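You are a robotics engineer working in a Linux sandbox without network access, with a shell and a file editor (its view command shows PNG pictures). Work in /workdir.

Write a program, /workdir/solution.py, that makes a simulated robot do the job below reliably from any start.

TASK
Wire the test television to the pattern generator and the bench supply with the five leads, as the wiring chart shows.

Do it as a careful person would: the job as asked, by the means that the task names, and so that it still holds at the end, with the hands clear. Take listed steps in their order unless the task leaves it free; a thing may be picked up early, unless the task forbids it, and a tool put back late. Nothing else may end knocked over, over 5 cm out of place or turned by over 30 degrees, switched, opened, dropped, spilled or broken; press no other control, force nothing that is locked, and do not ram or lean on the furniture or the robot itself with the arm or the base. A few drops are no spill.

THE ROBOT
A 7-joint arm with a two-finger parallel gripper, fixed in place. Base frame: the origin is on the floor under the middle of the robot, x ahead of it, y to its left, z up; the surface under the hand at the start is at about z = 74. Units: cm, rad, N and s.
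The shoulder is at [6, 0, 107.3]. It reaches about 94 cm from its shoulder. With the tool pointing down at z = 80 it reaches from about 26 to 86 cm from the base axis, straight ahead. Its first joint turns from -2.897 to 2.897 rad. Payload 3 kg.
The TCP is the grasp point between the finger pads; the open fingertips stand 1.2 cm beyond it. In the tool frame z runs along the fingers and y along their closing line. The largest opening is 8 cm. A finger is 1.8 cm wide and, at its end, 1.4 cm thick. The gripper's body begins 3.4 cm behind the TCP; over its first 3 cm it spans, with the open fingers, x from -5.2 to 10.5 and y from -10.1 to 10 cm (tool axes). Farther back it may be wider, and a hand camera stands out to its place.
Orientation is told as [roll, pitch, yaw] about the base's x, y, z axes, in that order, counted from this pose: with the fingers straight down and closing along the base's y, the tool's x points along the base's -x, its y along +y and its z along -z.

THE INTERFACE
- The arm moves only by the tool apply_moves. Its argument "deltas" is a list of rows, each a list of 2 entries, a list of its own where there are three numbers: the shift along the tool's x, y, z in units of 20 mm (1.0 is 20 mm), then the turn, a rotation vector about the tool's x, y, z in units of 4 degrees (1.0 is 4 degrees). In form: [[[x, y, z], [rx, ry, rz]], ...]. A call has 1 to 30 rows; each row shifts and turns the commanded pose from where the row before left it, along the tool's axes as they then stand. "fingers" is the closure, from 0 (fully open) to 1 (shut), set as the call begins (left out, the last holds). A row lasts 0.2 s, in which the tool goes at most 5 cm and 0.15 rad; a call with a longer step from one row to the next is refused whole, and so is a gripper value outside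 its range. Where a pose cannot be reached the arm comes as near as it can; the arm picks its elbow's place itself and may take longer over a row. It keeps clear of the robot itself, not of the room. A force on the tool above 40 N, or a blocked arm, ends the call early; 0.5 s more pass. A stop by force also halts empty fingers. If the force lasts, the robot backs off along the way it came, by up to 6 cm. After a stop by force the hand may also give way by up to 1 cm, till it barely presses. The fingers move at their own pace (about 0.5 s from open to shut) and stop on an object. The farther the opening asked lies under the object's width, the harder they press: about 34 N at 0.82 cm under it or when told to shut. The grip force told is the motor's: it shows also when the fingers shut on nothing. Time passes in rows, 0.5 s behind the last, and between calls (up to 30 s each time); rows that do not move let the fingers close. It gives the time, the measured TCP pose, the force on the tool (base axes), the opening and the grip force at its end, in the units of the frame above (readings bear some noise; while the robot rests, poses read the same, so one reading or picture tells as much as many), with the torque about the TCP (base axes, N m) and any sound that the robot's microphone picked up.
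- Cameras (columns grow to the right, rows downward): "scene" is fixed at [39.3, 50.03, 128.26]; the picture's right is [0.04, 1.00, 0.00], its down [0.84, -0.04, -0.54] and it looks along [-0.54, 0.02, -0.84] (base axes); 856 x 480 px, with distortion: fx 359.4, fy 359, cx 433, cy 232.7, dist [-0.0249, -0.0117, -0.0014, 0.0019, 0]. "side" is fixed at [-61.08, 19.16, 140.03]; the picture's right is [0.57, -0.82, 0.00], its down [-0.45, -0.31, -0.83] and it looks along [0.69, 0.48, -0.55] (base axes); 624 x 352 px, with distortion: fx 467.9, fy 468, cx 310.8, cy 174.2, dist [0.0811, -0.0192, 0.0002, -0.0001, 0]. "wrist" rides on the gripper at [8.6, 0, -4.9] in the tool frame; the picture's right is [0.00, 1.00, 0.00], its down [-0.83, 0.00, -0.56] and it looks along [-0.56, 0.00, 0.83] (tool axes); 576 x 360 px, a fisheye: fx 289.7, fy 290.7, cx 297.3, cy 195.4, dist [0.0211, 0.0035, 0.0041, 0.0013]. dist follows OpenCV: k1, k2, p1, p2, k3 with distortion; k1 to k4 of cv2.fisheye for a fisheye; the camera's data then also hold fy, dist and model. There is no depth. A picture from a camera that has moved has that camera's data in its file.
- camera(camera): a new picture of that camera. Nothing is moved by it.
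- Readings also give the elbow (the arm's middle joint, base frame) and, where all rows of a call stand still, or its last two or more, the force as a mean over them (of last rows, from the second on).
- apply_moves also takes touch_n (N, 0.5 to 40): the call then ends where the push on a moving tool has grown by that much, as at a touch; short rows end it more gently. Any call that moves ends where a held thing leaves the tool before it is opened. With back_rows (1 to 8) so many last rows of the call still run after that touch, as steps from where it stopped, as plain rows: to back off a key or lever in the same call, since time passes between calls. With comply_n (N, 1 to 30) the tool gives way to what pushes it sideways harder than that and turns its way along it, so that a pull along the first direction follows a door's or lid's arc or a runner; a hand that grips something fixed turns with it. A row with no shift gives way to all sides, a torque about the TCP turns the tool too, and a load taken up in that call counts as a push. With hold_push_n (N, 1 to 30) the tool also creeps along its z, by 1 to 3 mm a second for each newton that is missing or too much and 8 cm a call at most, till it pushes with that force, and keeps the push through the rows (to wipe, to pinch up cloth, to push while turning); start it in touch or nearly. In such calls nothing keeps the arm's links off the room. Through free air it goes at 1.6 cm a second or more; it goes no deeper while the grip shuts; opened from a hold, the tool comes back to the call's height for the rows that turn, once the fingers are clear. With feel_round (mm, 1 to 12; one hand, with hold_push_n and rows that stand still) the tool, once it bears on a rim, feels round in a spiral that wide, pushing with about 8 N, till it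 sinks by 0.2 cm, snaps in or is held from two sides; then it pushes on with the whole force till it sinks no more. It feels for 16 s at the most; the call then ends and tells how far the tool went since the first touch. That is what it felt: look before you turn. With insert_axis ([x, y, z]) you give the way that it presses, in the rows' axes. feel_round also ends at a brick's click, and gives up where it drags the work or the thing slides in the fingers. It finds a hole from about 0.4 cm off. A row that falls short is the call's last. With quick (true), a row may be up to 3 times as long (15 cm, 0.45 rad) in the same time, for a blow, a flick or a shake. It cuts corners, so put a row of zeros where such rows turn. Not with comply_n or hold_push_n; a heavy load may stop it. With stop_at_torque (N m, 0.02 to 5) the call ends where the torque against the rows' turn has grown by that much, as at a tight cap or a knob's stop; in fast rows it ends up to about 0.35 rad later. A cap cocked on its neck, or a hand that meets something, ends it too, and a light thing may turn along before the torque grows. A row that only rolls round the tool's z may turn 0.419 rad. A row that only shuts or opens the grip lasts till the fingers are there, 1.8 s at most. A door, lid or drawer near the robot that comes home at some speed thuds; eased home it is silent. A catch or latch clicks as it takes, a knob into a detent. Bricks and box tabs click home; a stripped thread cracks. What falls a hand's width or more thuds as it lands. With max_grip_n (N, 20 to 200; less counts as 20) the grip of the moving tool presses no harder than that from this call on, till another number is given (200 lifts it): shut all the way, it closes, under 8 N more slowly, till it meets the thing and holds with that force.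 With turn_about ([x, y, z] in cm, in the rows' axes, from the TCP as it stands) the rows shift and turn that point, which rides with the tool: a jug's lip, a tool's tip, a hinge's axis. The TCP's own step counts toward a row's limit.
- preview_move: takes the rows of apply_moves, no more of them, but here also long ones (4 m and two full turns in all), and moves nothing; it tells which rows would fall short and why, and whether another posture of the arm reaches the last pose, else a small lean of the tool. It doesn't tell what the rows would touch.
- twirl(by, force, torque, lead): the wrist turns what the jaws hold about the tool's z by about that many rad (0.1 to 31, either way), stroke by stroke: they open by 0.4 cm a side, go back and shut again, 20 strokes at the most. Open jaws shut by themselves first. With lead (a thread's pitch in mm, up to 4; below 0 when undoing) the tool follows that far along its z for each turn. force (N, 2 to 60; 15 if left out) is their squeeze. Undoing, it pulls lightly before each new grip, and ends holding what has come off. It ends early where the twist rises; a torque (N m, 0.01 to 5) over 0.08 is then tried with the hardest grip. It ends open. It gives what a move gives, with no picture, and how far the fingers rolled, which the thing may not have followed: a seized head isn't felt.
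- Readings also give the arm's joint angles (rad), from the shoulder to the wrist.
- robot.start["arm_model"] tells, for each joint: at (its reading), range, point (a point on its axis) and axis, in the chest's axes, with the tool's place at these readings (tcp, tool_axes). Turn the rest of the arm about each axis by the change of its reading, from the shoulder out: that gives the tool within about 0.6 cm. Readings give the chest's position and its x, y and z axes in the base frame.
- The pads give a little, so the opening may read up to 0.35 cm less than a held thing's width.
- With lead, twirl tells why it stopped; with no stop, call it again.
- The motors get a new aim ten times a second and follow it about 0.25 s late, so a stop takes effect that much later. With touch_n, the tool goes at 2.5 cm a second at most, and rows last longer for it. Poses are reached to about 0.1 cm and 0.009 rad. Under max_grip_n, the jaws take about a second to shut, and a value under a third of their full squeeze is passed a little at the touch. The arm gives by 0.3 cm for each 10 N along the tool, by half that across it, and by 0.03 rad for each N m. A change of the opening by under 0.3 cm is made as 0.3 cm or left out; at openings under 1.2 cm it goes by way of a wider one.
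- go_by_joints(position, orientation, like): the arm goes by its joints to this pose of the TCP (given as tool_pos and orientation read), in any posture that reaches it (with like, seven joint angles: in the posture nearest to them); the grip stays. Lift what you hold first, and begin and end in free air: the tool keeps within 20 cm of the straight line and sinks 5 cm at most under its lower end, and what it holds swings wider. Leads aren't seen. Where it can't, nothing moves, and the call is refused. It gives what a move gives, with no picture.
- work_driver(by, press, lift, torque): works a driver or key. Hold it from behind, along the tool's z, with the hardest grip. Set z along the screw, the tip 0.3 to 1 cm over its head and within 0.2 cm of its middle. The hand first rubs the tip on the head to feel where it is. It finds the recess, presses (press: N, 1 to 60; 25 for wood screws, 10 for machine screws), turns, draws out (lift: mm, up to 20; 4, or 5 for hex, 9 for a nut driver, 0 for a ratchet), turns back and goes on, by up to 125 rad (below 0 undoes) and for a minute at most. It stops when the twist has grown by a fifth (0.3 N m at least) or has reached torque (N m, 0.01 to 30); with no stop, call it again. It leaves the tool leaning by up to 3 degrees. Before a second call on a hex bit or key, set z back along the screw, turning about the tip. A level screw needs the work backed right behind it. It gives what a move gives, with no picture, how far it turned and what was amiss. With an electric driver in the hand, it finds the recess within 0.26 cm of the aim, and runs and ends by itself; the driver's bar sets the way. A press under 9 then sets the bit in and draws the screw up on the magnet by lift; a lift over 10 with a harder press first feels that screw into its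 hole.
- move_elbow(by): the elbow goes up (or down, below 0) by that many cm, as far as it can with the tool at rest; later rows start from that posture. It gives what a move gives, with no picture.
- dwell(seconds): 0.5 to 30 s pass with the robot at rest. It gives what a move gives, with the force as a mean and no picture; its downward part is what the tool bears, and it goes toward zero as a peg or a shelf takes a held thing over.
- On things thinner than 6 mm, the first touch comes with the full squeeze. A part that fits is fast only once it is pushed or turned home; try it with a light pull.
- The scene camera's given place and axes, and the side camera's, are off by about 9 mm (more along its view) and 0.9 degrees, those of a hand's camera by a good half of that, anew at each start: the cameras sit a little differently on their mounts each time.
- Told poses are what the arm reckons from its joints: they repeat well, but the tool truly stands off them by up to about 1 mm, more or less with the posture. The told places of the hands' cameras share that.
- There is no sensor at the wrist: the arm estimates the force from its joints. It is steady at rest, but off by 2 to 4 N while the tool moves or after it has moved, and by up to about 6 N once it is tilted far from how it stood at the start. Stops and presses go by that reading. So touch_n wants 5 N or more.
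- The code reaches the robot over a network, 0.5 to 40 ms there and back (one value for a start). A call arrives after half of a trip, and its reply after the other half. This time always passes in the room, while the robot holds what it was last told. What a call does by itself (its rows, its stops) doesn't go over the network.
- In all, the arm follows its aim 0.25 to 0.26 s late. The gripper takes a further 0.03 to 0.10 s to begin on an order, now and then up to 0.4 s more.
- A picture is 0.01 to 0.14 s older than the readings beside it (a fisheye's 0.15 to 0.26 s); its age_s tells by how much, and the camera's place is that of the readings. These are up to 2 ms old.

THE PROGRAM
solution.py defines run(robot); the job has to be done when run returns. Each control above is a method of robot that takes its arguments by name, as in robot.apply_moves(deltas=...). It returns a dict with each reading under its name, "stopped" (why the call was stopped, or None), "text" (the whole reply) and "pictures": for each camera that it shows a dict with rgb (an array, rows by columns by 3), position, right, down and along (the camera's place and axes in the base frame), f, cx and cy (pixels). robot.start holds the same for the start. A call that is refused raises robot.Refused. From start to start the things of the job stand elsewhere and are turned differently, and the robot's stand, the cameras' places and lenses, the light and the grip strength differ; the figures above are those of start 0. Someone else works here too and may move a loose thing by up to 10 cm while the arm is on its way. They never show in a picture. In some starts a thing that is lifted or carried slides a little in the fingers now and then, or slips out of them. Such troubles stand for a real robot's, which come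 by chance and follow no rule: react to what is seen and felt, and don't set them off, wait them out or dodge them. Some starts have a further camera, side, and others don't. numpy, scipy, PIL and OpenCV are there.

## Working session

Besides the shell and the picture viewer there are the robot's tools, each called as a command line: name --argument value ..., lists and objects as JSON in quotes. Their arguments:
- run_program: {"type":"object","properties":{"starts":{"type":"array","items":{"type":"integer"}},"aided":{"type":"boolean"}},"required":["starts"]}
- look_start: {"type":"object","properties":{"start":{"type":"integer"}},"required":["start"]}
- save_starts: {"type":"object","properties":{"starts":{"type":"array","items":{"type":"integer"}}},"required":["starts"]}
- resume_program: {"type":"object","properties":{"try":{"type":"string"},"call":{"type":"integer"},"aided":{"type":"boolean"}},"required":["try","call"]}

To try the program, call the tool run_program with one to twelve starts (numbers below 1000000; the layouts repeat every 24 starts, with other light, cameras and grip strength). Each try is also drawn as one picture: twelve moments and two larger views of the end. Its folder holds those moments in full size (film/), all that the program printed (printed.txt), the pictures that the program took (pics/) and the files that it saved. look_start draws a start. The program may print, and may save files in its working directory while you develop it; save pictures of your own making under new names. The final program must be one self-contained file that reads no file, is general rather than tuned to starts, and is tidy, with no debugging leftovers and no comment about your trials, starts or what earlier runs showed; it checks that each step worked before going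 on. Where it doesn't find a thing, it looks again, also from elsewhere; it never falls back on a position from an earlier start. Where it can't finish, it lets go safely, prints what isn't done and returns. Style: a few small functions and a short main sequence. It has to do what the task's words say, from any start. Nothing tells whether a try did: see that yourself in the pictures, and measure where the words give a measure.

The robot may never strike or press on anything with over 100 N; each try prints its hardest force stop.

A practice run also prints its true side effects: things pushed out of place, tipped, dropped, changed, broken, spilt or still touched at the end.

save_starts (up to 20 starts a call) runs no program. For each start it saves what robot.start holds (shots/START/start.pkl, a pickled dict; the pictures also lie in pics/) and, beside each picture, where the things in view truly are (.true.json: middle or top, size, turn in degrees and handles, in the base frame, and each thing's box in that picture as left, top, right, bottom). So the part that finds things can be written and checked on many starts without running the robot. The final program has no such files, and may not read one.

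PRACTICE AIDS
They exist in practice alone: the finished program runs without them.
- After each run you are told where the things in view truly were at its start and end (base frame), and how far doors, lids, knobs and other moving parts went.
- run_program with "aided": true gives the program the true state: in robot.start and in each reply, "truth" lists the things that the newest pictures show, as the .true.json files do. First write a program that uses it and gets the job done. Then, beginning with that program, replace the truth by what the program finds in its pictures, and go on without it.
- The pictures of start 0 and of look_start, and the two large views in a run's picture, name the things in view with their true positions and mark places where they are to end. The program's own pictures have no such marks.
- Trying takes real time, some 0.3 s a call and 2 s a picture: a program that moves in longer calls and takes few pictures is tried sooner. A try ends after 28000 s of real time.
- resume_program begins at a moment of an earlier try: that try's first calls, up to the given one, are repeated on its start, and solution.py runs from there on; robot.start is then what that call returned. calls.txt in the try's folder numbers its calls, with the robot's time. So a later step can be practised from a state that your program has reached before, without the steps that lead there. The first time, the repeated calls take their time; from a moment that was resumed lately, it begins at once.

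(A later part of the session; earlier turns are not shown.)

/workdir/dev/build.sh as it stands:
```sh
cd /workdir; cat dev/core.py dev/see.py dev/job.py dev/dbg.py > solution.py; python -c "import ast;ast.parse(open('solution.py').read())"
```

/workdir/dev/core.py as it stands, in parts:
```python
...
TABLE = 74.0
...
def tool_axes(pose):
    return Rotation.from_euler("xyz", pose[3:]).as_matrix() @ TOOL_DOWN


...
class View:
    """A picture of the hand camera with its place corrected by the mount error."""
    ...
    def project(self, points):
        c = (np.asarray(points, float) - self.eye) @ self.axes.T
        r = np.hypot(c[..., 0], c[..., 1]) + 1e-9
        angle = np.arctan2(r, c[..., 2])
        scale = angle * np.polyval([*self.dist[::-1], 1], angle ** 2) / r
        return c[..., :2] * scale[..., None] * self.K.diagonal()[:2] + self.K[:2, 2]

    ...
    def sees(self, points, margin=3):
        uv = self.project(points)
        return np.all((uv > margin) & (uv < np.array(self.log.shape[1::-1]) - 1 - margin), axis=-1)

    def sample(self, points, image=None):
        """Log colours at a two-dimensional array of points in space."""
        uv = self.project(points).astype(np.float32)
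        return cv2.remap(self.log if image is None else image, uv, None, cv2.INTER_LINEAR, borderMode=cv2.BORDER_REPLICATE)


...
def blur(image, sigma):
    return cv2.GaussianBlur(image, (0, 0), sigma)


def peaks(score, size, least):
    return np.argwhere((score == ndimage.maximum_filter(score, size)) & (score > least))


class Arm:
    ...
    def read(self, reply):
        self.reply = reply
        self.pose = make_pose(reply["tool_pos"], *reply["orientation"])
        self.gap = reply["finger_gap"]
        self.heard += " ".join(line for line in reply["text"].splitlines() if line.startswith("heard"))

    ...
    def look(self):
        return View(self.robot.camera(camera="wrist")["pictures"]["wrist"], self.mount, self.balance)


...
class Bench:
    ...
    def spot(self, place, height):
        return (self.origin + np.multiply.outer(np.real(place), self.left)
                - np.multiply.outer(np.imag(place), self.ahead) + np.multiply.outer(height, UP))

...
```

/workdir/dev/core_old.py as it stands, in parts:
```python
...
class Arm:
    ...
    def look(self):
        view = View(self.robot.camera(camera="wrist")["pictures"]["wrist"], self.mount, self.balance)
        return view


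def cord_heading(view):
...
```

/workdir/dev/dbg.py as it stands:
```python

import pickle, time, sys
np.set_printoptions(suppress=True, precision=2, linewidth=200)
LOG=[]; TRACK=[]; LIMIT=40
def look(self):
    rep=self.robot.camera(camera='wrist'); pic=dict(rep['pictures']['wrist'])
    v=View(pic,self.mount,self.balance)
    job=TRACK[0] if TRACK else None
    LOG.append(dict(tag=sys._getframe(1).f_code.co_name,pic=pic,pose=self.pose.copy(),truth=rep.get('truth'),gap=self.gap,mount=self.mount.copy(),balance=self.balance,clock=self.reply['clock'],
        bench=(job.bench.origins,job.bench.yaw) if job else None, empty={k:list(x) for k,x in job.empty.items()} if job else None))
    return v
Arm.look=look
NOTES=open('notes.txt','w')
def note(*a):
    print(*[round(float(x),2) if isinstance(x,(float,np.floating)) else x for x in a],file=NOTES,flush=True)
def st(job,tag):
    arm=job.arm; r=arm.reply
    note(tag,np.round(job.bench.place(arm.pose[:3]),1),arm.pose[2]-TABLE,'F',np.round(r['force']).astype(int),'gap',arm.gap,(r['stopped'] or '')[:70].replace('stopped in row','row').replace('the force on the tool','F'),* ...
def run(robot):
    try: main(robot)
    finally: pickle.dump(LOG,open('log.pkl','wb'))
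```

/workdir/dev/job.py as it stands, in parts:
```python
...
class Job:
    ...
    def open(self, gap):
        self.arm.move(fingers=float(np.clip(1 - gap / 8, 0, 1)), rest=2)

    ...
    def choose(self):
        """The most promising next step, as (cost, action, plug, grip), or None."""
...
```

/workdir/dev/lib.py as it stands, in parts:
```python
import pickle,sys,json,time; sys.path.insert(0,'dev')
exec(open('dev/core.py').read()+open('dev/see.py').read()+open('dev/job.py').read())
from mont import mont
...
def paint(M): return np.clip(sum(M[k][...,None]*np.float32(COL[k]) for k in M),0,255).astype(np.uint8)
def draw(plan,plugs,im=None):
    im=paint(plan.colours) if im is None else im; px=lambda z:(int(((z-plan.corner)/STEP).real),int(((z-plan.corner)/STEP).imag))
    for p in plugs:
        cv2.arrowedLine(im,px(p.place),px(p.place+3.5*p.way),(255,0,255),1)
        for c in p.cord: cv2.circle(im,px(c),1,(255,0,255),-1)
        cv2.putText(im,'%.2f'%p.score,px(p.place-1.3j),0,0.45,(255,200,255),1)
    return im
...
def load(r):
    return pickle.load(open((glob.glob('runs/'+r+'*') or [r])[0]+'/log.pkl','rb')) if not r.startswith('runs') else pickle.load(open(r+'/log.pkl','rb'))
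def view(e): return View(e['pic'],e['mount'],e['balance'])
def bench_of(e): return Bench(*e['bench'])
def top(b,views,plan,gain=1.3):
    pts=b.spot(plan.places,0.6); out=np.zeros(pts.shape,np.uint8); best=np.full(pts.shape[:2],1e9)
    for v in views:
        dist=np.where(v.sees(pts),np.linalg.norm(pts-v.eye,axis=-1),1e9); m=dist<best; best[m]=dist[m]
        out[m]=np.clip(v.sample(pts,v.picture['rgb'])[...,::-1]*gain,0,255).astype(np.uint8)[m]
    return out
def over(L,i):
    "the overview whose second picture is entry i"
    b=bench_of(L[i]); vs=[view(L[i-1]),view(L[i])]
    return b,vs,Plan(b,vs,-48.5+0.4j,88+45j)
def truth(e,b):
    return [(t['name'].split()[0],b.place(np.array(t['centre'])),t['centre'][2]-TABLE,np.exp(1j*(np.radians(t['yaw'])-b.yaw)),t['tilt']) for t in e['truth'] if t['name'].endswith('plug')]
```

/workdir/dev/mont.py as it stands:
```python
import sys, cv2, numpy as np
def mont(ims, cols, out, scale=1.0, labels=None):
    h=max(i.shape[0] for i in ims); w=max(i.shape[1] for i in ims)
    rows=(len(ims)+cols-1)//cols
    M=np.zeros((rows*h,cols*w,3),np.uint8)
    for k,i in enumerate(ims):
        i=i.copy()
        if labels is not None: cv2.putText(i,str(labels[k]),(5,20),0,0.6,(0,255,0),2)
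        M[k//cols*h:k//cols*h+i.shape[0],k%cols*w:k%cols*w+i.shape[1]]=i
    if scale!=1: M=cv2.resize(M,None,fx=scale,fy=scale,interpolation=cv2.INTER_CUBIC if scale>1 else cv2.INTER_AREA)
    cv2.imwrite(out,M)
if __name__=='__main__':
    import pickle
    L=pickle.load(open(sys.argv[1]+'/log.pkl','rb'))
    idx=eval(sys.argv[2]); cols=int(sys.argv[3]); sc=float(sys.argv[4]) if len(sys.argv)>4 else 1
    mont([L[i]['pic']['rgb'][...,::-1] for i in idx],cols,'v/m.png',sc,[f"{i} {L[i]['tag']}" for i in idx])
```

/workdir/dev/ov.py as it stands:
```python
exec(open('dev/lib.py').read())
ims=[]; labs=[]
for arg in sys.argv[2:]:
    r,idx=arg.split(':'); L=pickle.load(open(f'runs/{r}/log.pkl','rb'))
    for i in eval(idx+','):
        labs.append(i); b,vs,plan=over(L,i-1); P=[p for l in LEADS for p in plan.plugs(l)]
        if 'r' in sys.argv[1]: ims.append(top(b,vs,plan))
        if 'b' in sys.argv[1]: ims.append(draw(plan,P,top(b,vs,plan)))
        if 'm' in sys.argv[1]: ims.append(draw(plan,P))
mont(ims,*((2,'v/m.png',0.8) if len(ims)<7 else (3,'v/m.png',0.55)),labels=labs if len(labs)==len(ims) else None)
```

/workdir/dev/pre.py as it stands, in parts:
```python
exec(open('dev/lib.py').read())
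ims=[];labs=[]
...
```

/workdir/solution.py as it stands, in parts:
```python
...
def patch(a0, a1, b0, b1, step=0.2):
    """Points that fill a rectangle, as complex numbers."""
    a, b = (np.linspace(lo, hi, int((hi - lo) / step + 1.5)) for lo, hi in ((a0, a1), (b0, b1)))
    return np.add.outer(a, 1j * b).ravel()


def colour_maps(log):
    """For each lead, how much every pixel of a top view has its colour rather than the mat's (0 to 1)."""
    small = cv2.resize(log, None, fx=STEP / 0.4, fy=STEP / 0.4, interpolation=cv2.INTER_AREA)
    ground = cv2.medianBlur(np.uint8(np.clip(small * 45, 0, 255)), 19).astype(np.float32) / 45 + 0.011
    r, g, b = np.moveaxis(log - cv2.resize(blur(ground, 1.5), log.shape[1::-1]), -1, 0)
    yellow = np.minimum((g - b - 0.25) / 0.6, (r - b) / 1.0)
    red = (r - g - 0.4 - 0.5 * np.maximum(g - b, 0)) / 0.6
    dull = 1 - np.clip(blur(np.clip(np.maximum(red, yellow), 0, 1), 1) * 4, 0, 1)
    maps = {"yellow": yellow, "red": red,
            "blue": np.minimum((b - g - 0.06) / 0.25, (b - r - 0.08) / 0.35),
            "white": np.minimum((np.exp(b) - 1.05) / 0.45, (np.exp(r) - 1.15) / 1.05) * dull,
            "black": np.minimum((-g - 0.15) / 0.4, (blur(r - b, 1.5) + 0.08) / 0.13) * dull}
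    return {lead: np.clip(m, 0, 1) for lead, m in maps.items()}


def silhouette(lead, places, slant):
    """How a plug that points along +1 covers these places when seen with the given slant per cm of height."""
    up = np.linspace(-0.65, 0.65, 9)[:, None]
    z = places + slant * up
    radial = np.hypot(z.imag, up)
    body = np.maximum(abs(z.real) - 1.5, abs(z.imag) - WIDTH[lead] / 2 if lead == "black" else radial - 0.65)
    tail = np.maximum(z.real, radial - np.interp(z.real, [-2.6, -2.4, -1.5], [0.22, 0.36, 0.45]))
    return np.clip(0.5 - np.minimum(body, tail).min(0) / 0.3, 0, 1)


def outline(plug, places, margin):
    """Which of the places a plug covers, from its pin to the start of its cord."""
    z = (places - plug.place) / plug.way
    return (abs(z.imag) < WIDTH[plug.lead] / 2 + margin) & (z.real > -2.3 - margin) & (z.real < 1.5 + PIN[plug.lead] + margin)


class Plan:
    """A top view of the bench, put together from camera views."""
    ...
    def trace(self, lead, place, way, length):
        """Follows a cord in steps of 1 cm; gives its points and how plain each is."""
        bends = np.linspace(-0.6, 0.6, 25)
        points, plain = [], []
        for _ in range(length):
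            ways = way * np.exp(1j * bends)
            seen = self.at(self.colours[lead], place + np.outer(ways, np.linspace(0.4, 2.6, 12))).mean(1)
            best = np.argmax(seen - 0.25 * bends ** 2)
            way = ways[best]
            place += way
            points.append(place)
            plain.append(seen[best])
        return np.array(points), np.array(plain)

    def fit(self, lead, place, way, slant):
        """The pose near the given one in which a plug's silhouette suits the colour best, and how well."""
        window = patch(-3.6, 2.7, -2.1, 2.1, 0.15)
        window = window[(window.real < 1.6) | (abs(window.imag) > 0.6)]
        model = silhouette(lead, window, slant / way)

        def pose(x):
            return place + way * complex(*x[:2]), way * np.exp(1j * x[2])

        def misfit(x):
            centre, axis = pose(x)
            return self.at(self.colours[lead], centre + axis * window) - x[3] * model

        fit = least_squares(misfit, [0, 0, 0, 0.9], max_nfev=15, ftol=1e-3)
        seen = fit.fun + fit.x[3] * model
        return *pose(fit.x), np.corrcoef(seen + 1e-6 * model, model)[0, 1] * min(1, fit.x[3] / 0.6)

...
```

```bash
cd /workdir && python - <<'EOF'
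s=open('dev/core.py').read()
s=s.replace('''        return View(self.robot.camera(camera="wrist")["pictures"]["wrist"], self.mount, self.balance)
''','''        view = View(self.robot.camera(camera="wrist")["pictures"]["wrist"], self.mount, self.balance)
        view.fingertips = view.project(self.pose[:3] + tool_axes(self.pose) @ [1.1, 0, 1.3])[1]
        return view
''')
open('dev/core.py','w').write(s)
s=open('dev/dbg.py').read()
s=s.replace("    v=View(pic,self.mount,self.balance)\n","    v=View(pic,self.mount,self.balance); v.fingertips = v.project(self.pose[:3] + tool_axes(self.pose) @ [1.1, 0, 1.3])[1]\n")
open('dev/dbg.py','w').write(s)
s=open('dev/lib.py').read()
s=s.replace("def view(e): return View(e['pic'],e['mount'],e['balance'])","def view(e):\n    v=View(e['pic'],e['mount'],e['balance']); v.fingertips = v.project(e['pose'][:3] + tool_axes(e['pose']) @ [1.1, 0, 1.3])[1]; return v")
s=s.replace("return b,vs,Plan(b,vs,-48.5+0.4j,88+45j)","return b,vs,Mat(b,vs,-48.5)")
s=s.replace("im=paint(plan.colours) if im is None else im; px=lambda z:(int(((z-plan.corner)/STEP).real),int(((z-plan.corner)/STEP).imag))","im=paint(plan.colours) if im is None else im; px=lambda z:(int(((z-plan.places[0,0])/STEP).real),int(((z-plan.places[0,0])/STEP).imag))")
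s=s.replace("'%.2f'%p.score","'%.2f h%.1f'%(p.score,p.height)")
open('dev/lib.py','w').write(s)
EOF
cat > dev/see.py <<'EOF'


LEADS = ("blue", "black", "yellow", "white", "red")
WIDTH = {"blue": 1.3, "black": 2.1, "yellow": 1.3, "white": 1.3, "red": 1.3}
PIN = {"blue": 1.0, "black": 0.9, "yellow": 1.4, "white": 1.4, "red": 1.4}
RADIUS = 0.65
STEP = 0.1
Plug = namedtuple("Plug", "lead place way height cord score slant")


def patch(a0, a1, b0, b1, step=0.2):
    """Points that fill a rectangle, as complex numbers."""
    a, b = (np.linspace(lo, hi, int((hi - lo) / step + 1.5)) for lo, hi in ((a0, a1), (b0, b1)))
    return np.add.outer(a, 1j * b).ravel()


def colour_maps(log):
    """For each lead, how much every pixel of a top view has its colour rather than the mat's (0 to 1)."""
    small = cv2.resize(log, None, fx=STEP / 0.4, fy=STEP / 0.4, interpolation=cv2.INTER_AREA)
    ground = cv2.medianBlur(np.uint8(np.clip(small * 45, 0, 255)), 19).astype(np.float32) / 45 + 0.011
    r, g, b = np.moveaxis(log - cv2.resize(blur(ground, 1.5), log.shape[1::-1]), -1, 0)
    yellow = np.minimum((g - b - 0.25) / 0.6, (r - b) / 1.0)
    red = (r - g - 0.4 - 0.5 * np.maximum(g - b, 0)) / 0.6
    dull = 1 - np.clip(blur(np.clip(np.maximum(red, yellow), 0, 1), 1) * 4, 0, 1)
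    dark = np.minimum((-g - 0.15) / 0.4, (blur(r - b, 1.5) + 0.08) / 0.13)
    grey = np.minimum((r - b - 0.1) / 0.25, (-b - 0.05) / 0.2)
    maps = {"yellow": yellow, "red": red,
            "blue": np.minimum((b - g - 0.06) / 0.25, (b - r - 0.08) / 0.35),
            "white": np.minimum((np.exp(b) - 0.95) / 0.35, (np.exp(r) - 1.15) / 0.9) * dull,
            "black": np.maximum(dark, grey) * dull}
    return {lead: np.clip(m, 0, 1) for lead, m in maps.items()}


def silhouette(lead, places, slant):
    """How a plug that points along +1 covers these places when seen with the given slant per cm of height."""
    up = np.linspace(-RADIUS, RADIUS, 9)[:, None]
    z = places + slant * up
    radial = np.hypot(z.imag, up)
    body = np.maximum(abs(z.real) - 1.5, abs(z.imag) - WIDTH[lead] / 2 if lead == "black" else radial - RADIUS)
    tail = np.maximum(z.real, radial - np.interp(z.real, [-2.6, -2.4, -1.5], [0.22, 0.36, 0.45]))
    return np.clip(0.5 - np.minimum(body, tail).min(0) / 0.3, 0, 1)


def outline(plug, places, margin):
    """Which of the places a plug covers, from its pin to the start of its cord."""
    z = (places - plug.place) / plug.way
    return (abs(z.imag) < WIDTH[plug.lead] / 2 + margin) & (z.real > -2.3 - margin) & (z.real < 1.5 + PIN[plug.lead] + margin)


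class TopView:
    """A camera view laid flat on a level plane at the given height."""

    def __init__(self, bench, view, corner, size, height=RADIUS):
        self.places = corner + np.arange(0, size.real, STEP) + 1j * np.arange(0, size.imag, STEP)[:, None]
        self.height = height
        points = bench.spot(self.places, height)
        self.seen = view.sees(points) & (view.project(points)[..., 1] < view.fingertips)
        self.slant = (bench.place(view.eye) - self.places) / (view.eye[2] - TABLE - height)
        log = view.sample(points)
        log[~self.seen] = np.median(log[self.seen], axis=0)
        self.colours = {lead: m * self.seen for lead, m in colour_maps(log).items()}

    def at(self, image, places):
        pixel = (np.asarray(places) - self.places[0, 0]) / STEP
        return ndimage.map_coordinates(image, [pixel.imag, pixel.real], order=1)

    def trace(self, lead, place, way, length):
        """Follows a cord in steps of 1 cm; gives its points and how plain each is."""
        bends = np.linspace(-0.6, 0.6, 25)
        points, plain = [], []
        for _ in range(length):
            ways = way * np.exp(1j * bends)
            seen = self.at(self.colours[lead], place + np.outer(ways, np.linspace(0.4, 2.6, 12))).mean(1)
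            best = np.argmax(seen - 0.25 * bends ** 2)
            way = ways[best]
            place += way
            points.append(place)
            plain.append(seen[best])
        return np.array(points), np.array(plain)

    def fit(self, lead, place, way):
        """The pose near the given one in which a plug's silhouette suits the colour best, and how well."""
        window = patch(-3.6, 2.7, -2.1, 2.1, 0.15)
        window = window[(window.real < 1.6) | (abs(window.imag) > WIDTH[lead] / 2)]
        model = silhouette(lead, window, self.at(self.slant, [place])[0] / way)

        def pose(x):
            return place + way * complex(*x[:2]), way * np.exp(1j * x[2])

        def misfit(x):
            centre, axis = pose(x)
            return self.at(self.colours[lead], centre + axis * window) - x[3] * model

        fit = least_squares(misfit, [0, 0, 0, 0.9], max_nfev=15, ftol=1e-3)
        seen = fit.fun + fit.x[3] * model
        return *pose(fit.x), np.corrcoef(seen + 1e-6 * model, model)[0, 1] * min(1, fit.x[3] / 0.6)

    def plugs(self, lead):
        """All that looks like a plug of this lead with a cord behind it."""
        ways = np.exp(1j * np.arange(24) * np.pi / 12)
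        for peak in peaks(blur(self.colours[lead], 5), 15, 0.42):
            middle = self.places[tuple(peak)]
            tail = self.at(self.colours[lead], middle - np.outer(ways, patch(1.2, 3.6, -0.2, 0.2))).mean(1)
            for way in ways[(tail >= np.roll(tail, 1)) & (tail > np.roll(tail, -1)) & (tail > 0.2)]:
                place, way, score = self.fit(lead, *self.fit(lead, middle, way)[:2])
                cord, plain = self.trace(lead, place - 2.3 * way, -way, 22)
                if score > 0.7 and np.median(plain[:7]) > 0.25:
                    yield Plug(lead, place, way, self.height, cord, score, self.at(self.slant, [place])[0])


class Mat:
    """What lies in front of the boxes, seen from above from several places."""

    def __init__(self, bench, views, right):
        self.tops = [TopView(bench, view, right + 0.4j, 88 + 44j) for view in views]
        self.places, self.at = self.tops[0].places, self.tops[0].at
        steepest = np.argmin([abs(top.slant) + 9 * ~top.seen for top in self.tops], axis=0)
        self.colours = {lead: np.choose(steepest, [top.colours[lead] for top in self.tops]) for lead in LEADS}
        self.things = np.float32(sum(self.colours.values()) > 0.45)

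    def plugs(self, lead):
        """The plugs of a lead, the plainest first; where two views show one, they also give its height."""
        found = sorted((p for top in self.tops for p in top.plugs(lead)), key=lambda p: 0.15 * abs(p.slant) - p.score)
        plugs = []
        while found:
            plug = found.pop(0)
            for other in found:
                if abs(plug.slant - other.slant) > 0.4 and abs(plug.way - other.way) < 0.4:
                    rise = (other.place - plug.place) / (plug.slant - other.slant)
                    if abs(rise.imag) < 0.5 and -0.5 < rise.real < 4:
                        found = [p for p in found if abs(p.place - other.place) > 2]
                        rise = rise.real * (rise.real > 0.25)
                        plug = plug._replace(place=plug.place + plug.slant * rise, height=plug.height + rise)
                        break
            plugs.append(plug)
            found = [p for p in found if abs(p.place - plug.place) > 2.5]
        return plugs
EOF
cat > dev/ev.py <<'EOF'
# detector against the truth in logged overviews
exec(open('dev/lib.py').read())
E={l:[] for l in LEADS}; miss=[]; false=[]
for r in sys.argv[1].split(','):
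    L=pickle.load(open(f'runs/{r}/log.pkl','rb'))
    idx=[i for i,e in enumerate(L) if e['tag']=='survey_mat' and L[i-1]['tag']=='survey_mat']
    last=-9; pairs=[]
    for i in idx:
        if i-last>1: pairs.append(i); last=i
    for i in pairs[:int(sys.argv[2])]:
        b,vs,mat=over(L,i); T=truth(L[i],b)
        for t in truth(L[i-1],b):
            if all(abs(t[1]-u[1])>.5 or t[0]!=u[0] for u in T): T.append(t)
        for l in LEADS:
            P=mat.plugs(l); Tl=[t for t in T if t[0]==l and t[1].imag>0 and not(t[2]>4 and t[1].imag<3)]
            for t in Tl:
                m=[p for p in P if abs(p.place-t[1])<1.5]
                if not m: miss.append((r[-2:],i+1,l,np.round(t[1]),round(t[2],1))); continue
                p=m[0]; e=(p.place+p.way*(0.2 if PIN[l]>1.2 else 0)-t[1])/p.way
                E[l].append([e.real,e.imag,np.degrees(np.angle((p.way/t[3])**2)/2),p.height-t[2],p.score])
            false+=[(r[-2:],i+1,l,np.round(p.place),round(p.score,2)) for p in P if all(abs(p.place-t[1])>1.5 for t in Tl)]
for l in LEADS: print(l,len(E[l]),'along,across,deg,h,score 2/50/98%:',np.percentile(E[l],[2,50,98],axis=0).T.round(2).tolist())
f=lambda A:'; '.join(' '.join(str(x) for x in a) for a in A[:25])
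print('miss',len(miss),f(miss)); print('false',len(false),f(false))
EOF
time python dev/ev.py 008_start5,008_start15,008_start22 20
```

```text
blue 94 along,across,deg,h,score 2/50/98%: [[-0.26, 0.02, 0.48], [-0.15, 0.01, 0.2], [-4.57, -0.43, 4.58], [-0.05, -0.05, 0.23], [0.73, 0.99, 0.99]]
black 113 along,across,deg,h,score 2/50/98%: [[-0.42, -0.1, 0.47], [-0.22, 0.04, 0.28], [-4.6, 0.62, 14.32], [-0.58, 0.05, 0.05], [0.77, 0.95, 0.99]]
yellow 92 along,across,deg,h,score 2/50/98%: [[-0.15, 0.03, 0.24], [-0.16, 0.01, 0.18], [-1.45, -0.14, 0.43], [-0.05, -0.05, 0.05], [0.97, 0.99, 0.99]]
white 106 along,across,deg,h,score 2/50/98%: [[-0.24, -0.01, 0.2], [-0.14, 0.04, 0.19], [-2.4, 0.51, 3.05], [-0.05, 0.27, 0.46], [0.93, 0.97, 0.99]]
red 70 along,across,deg,h,score 2/50/98%: [[-0.19, 0.01, 0.24], [-0.18, 0.04, 0.22], [-1.58, -0.54, 1.88], [-0.24, -0.05, 0.16], [0.99, 0.99, 0.99]]
miss 18 t5 11 white (-40+1j) 0.6; t5 14 white (-39+1j) 0.7; t5 17 white (-39+1j) 0.7; t5 19 white (-39+1j) 0.7; t5 22 white (-39+1j) 0.7; t5 24 white (-39+1j) 0.7; t5 48 black (9+36j) 0.8; t5 52 black (9+36j) 0.8; t5 64 black (15+26j) 0.9; t5 68 black (15+26j) 0.9; 15 31 black (14+19j) 30.4; 15 35 blue (3+1j) 0.6; 15 63 black (-17+14j) 0.9; 15 63 white (-27+36j) 0.7; 22 17 black (-28+4j) 0.7; 22 20 black (-27+4j) 0.7; 22 46 blue (-20+30j) 0.7; 22 57 black (-27+12j) 0.6
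false 19 t5 48 yellow (-18+14j) 0.71; t5 52 blue (5+23j) 0.72; t5 56 blue (6+14j) 0.78; t5 56 blue 15j 0.79; t5 56 blue (8+13j) 0.73; t5 56 blue (-3+16j) 0.73; t5 56 yellow (-17+15j) 0.78; t5 60 yellow (-11+18j) 0.71; t5 71 white (-28+7j) 0.73; 15 21 black (37+2j) 0.73; 15 26 black (37+2j) 0.71; 15 38 blue (-4+23j) 0.75; 15 42 blue (-4+23j) 0.77; 15 44 blue (-3+23j) 0.72; 15 48 blue (-4+23j) 0.75; 15 56 blue (-6+23j) 0.7; 15 56 black (37+2j) 0.71; 22 46 blue (-18+28j) 0.81; 22 61 red (-26+11j) 0.83
real	1m4.826s
user	1m3.518s
sys	0m1.101s
```

```bash
cd /workdir && sed -i 's/P=\[p for l in LEADS for p in plan.plugs(l)\]/P=[p for l in LEADS for p in plan.plugs(l)]/' dev/ov.py && python dev/ov.py rm 008_start5:64 008_start22:17,57
```

```text
(no output)
```

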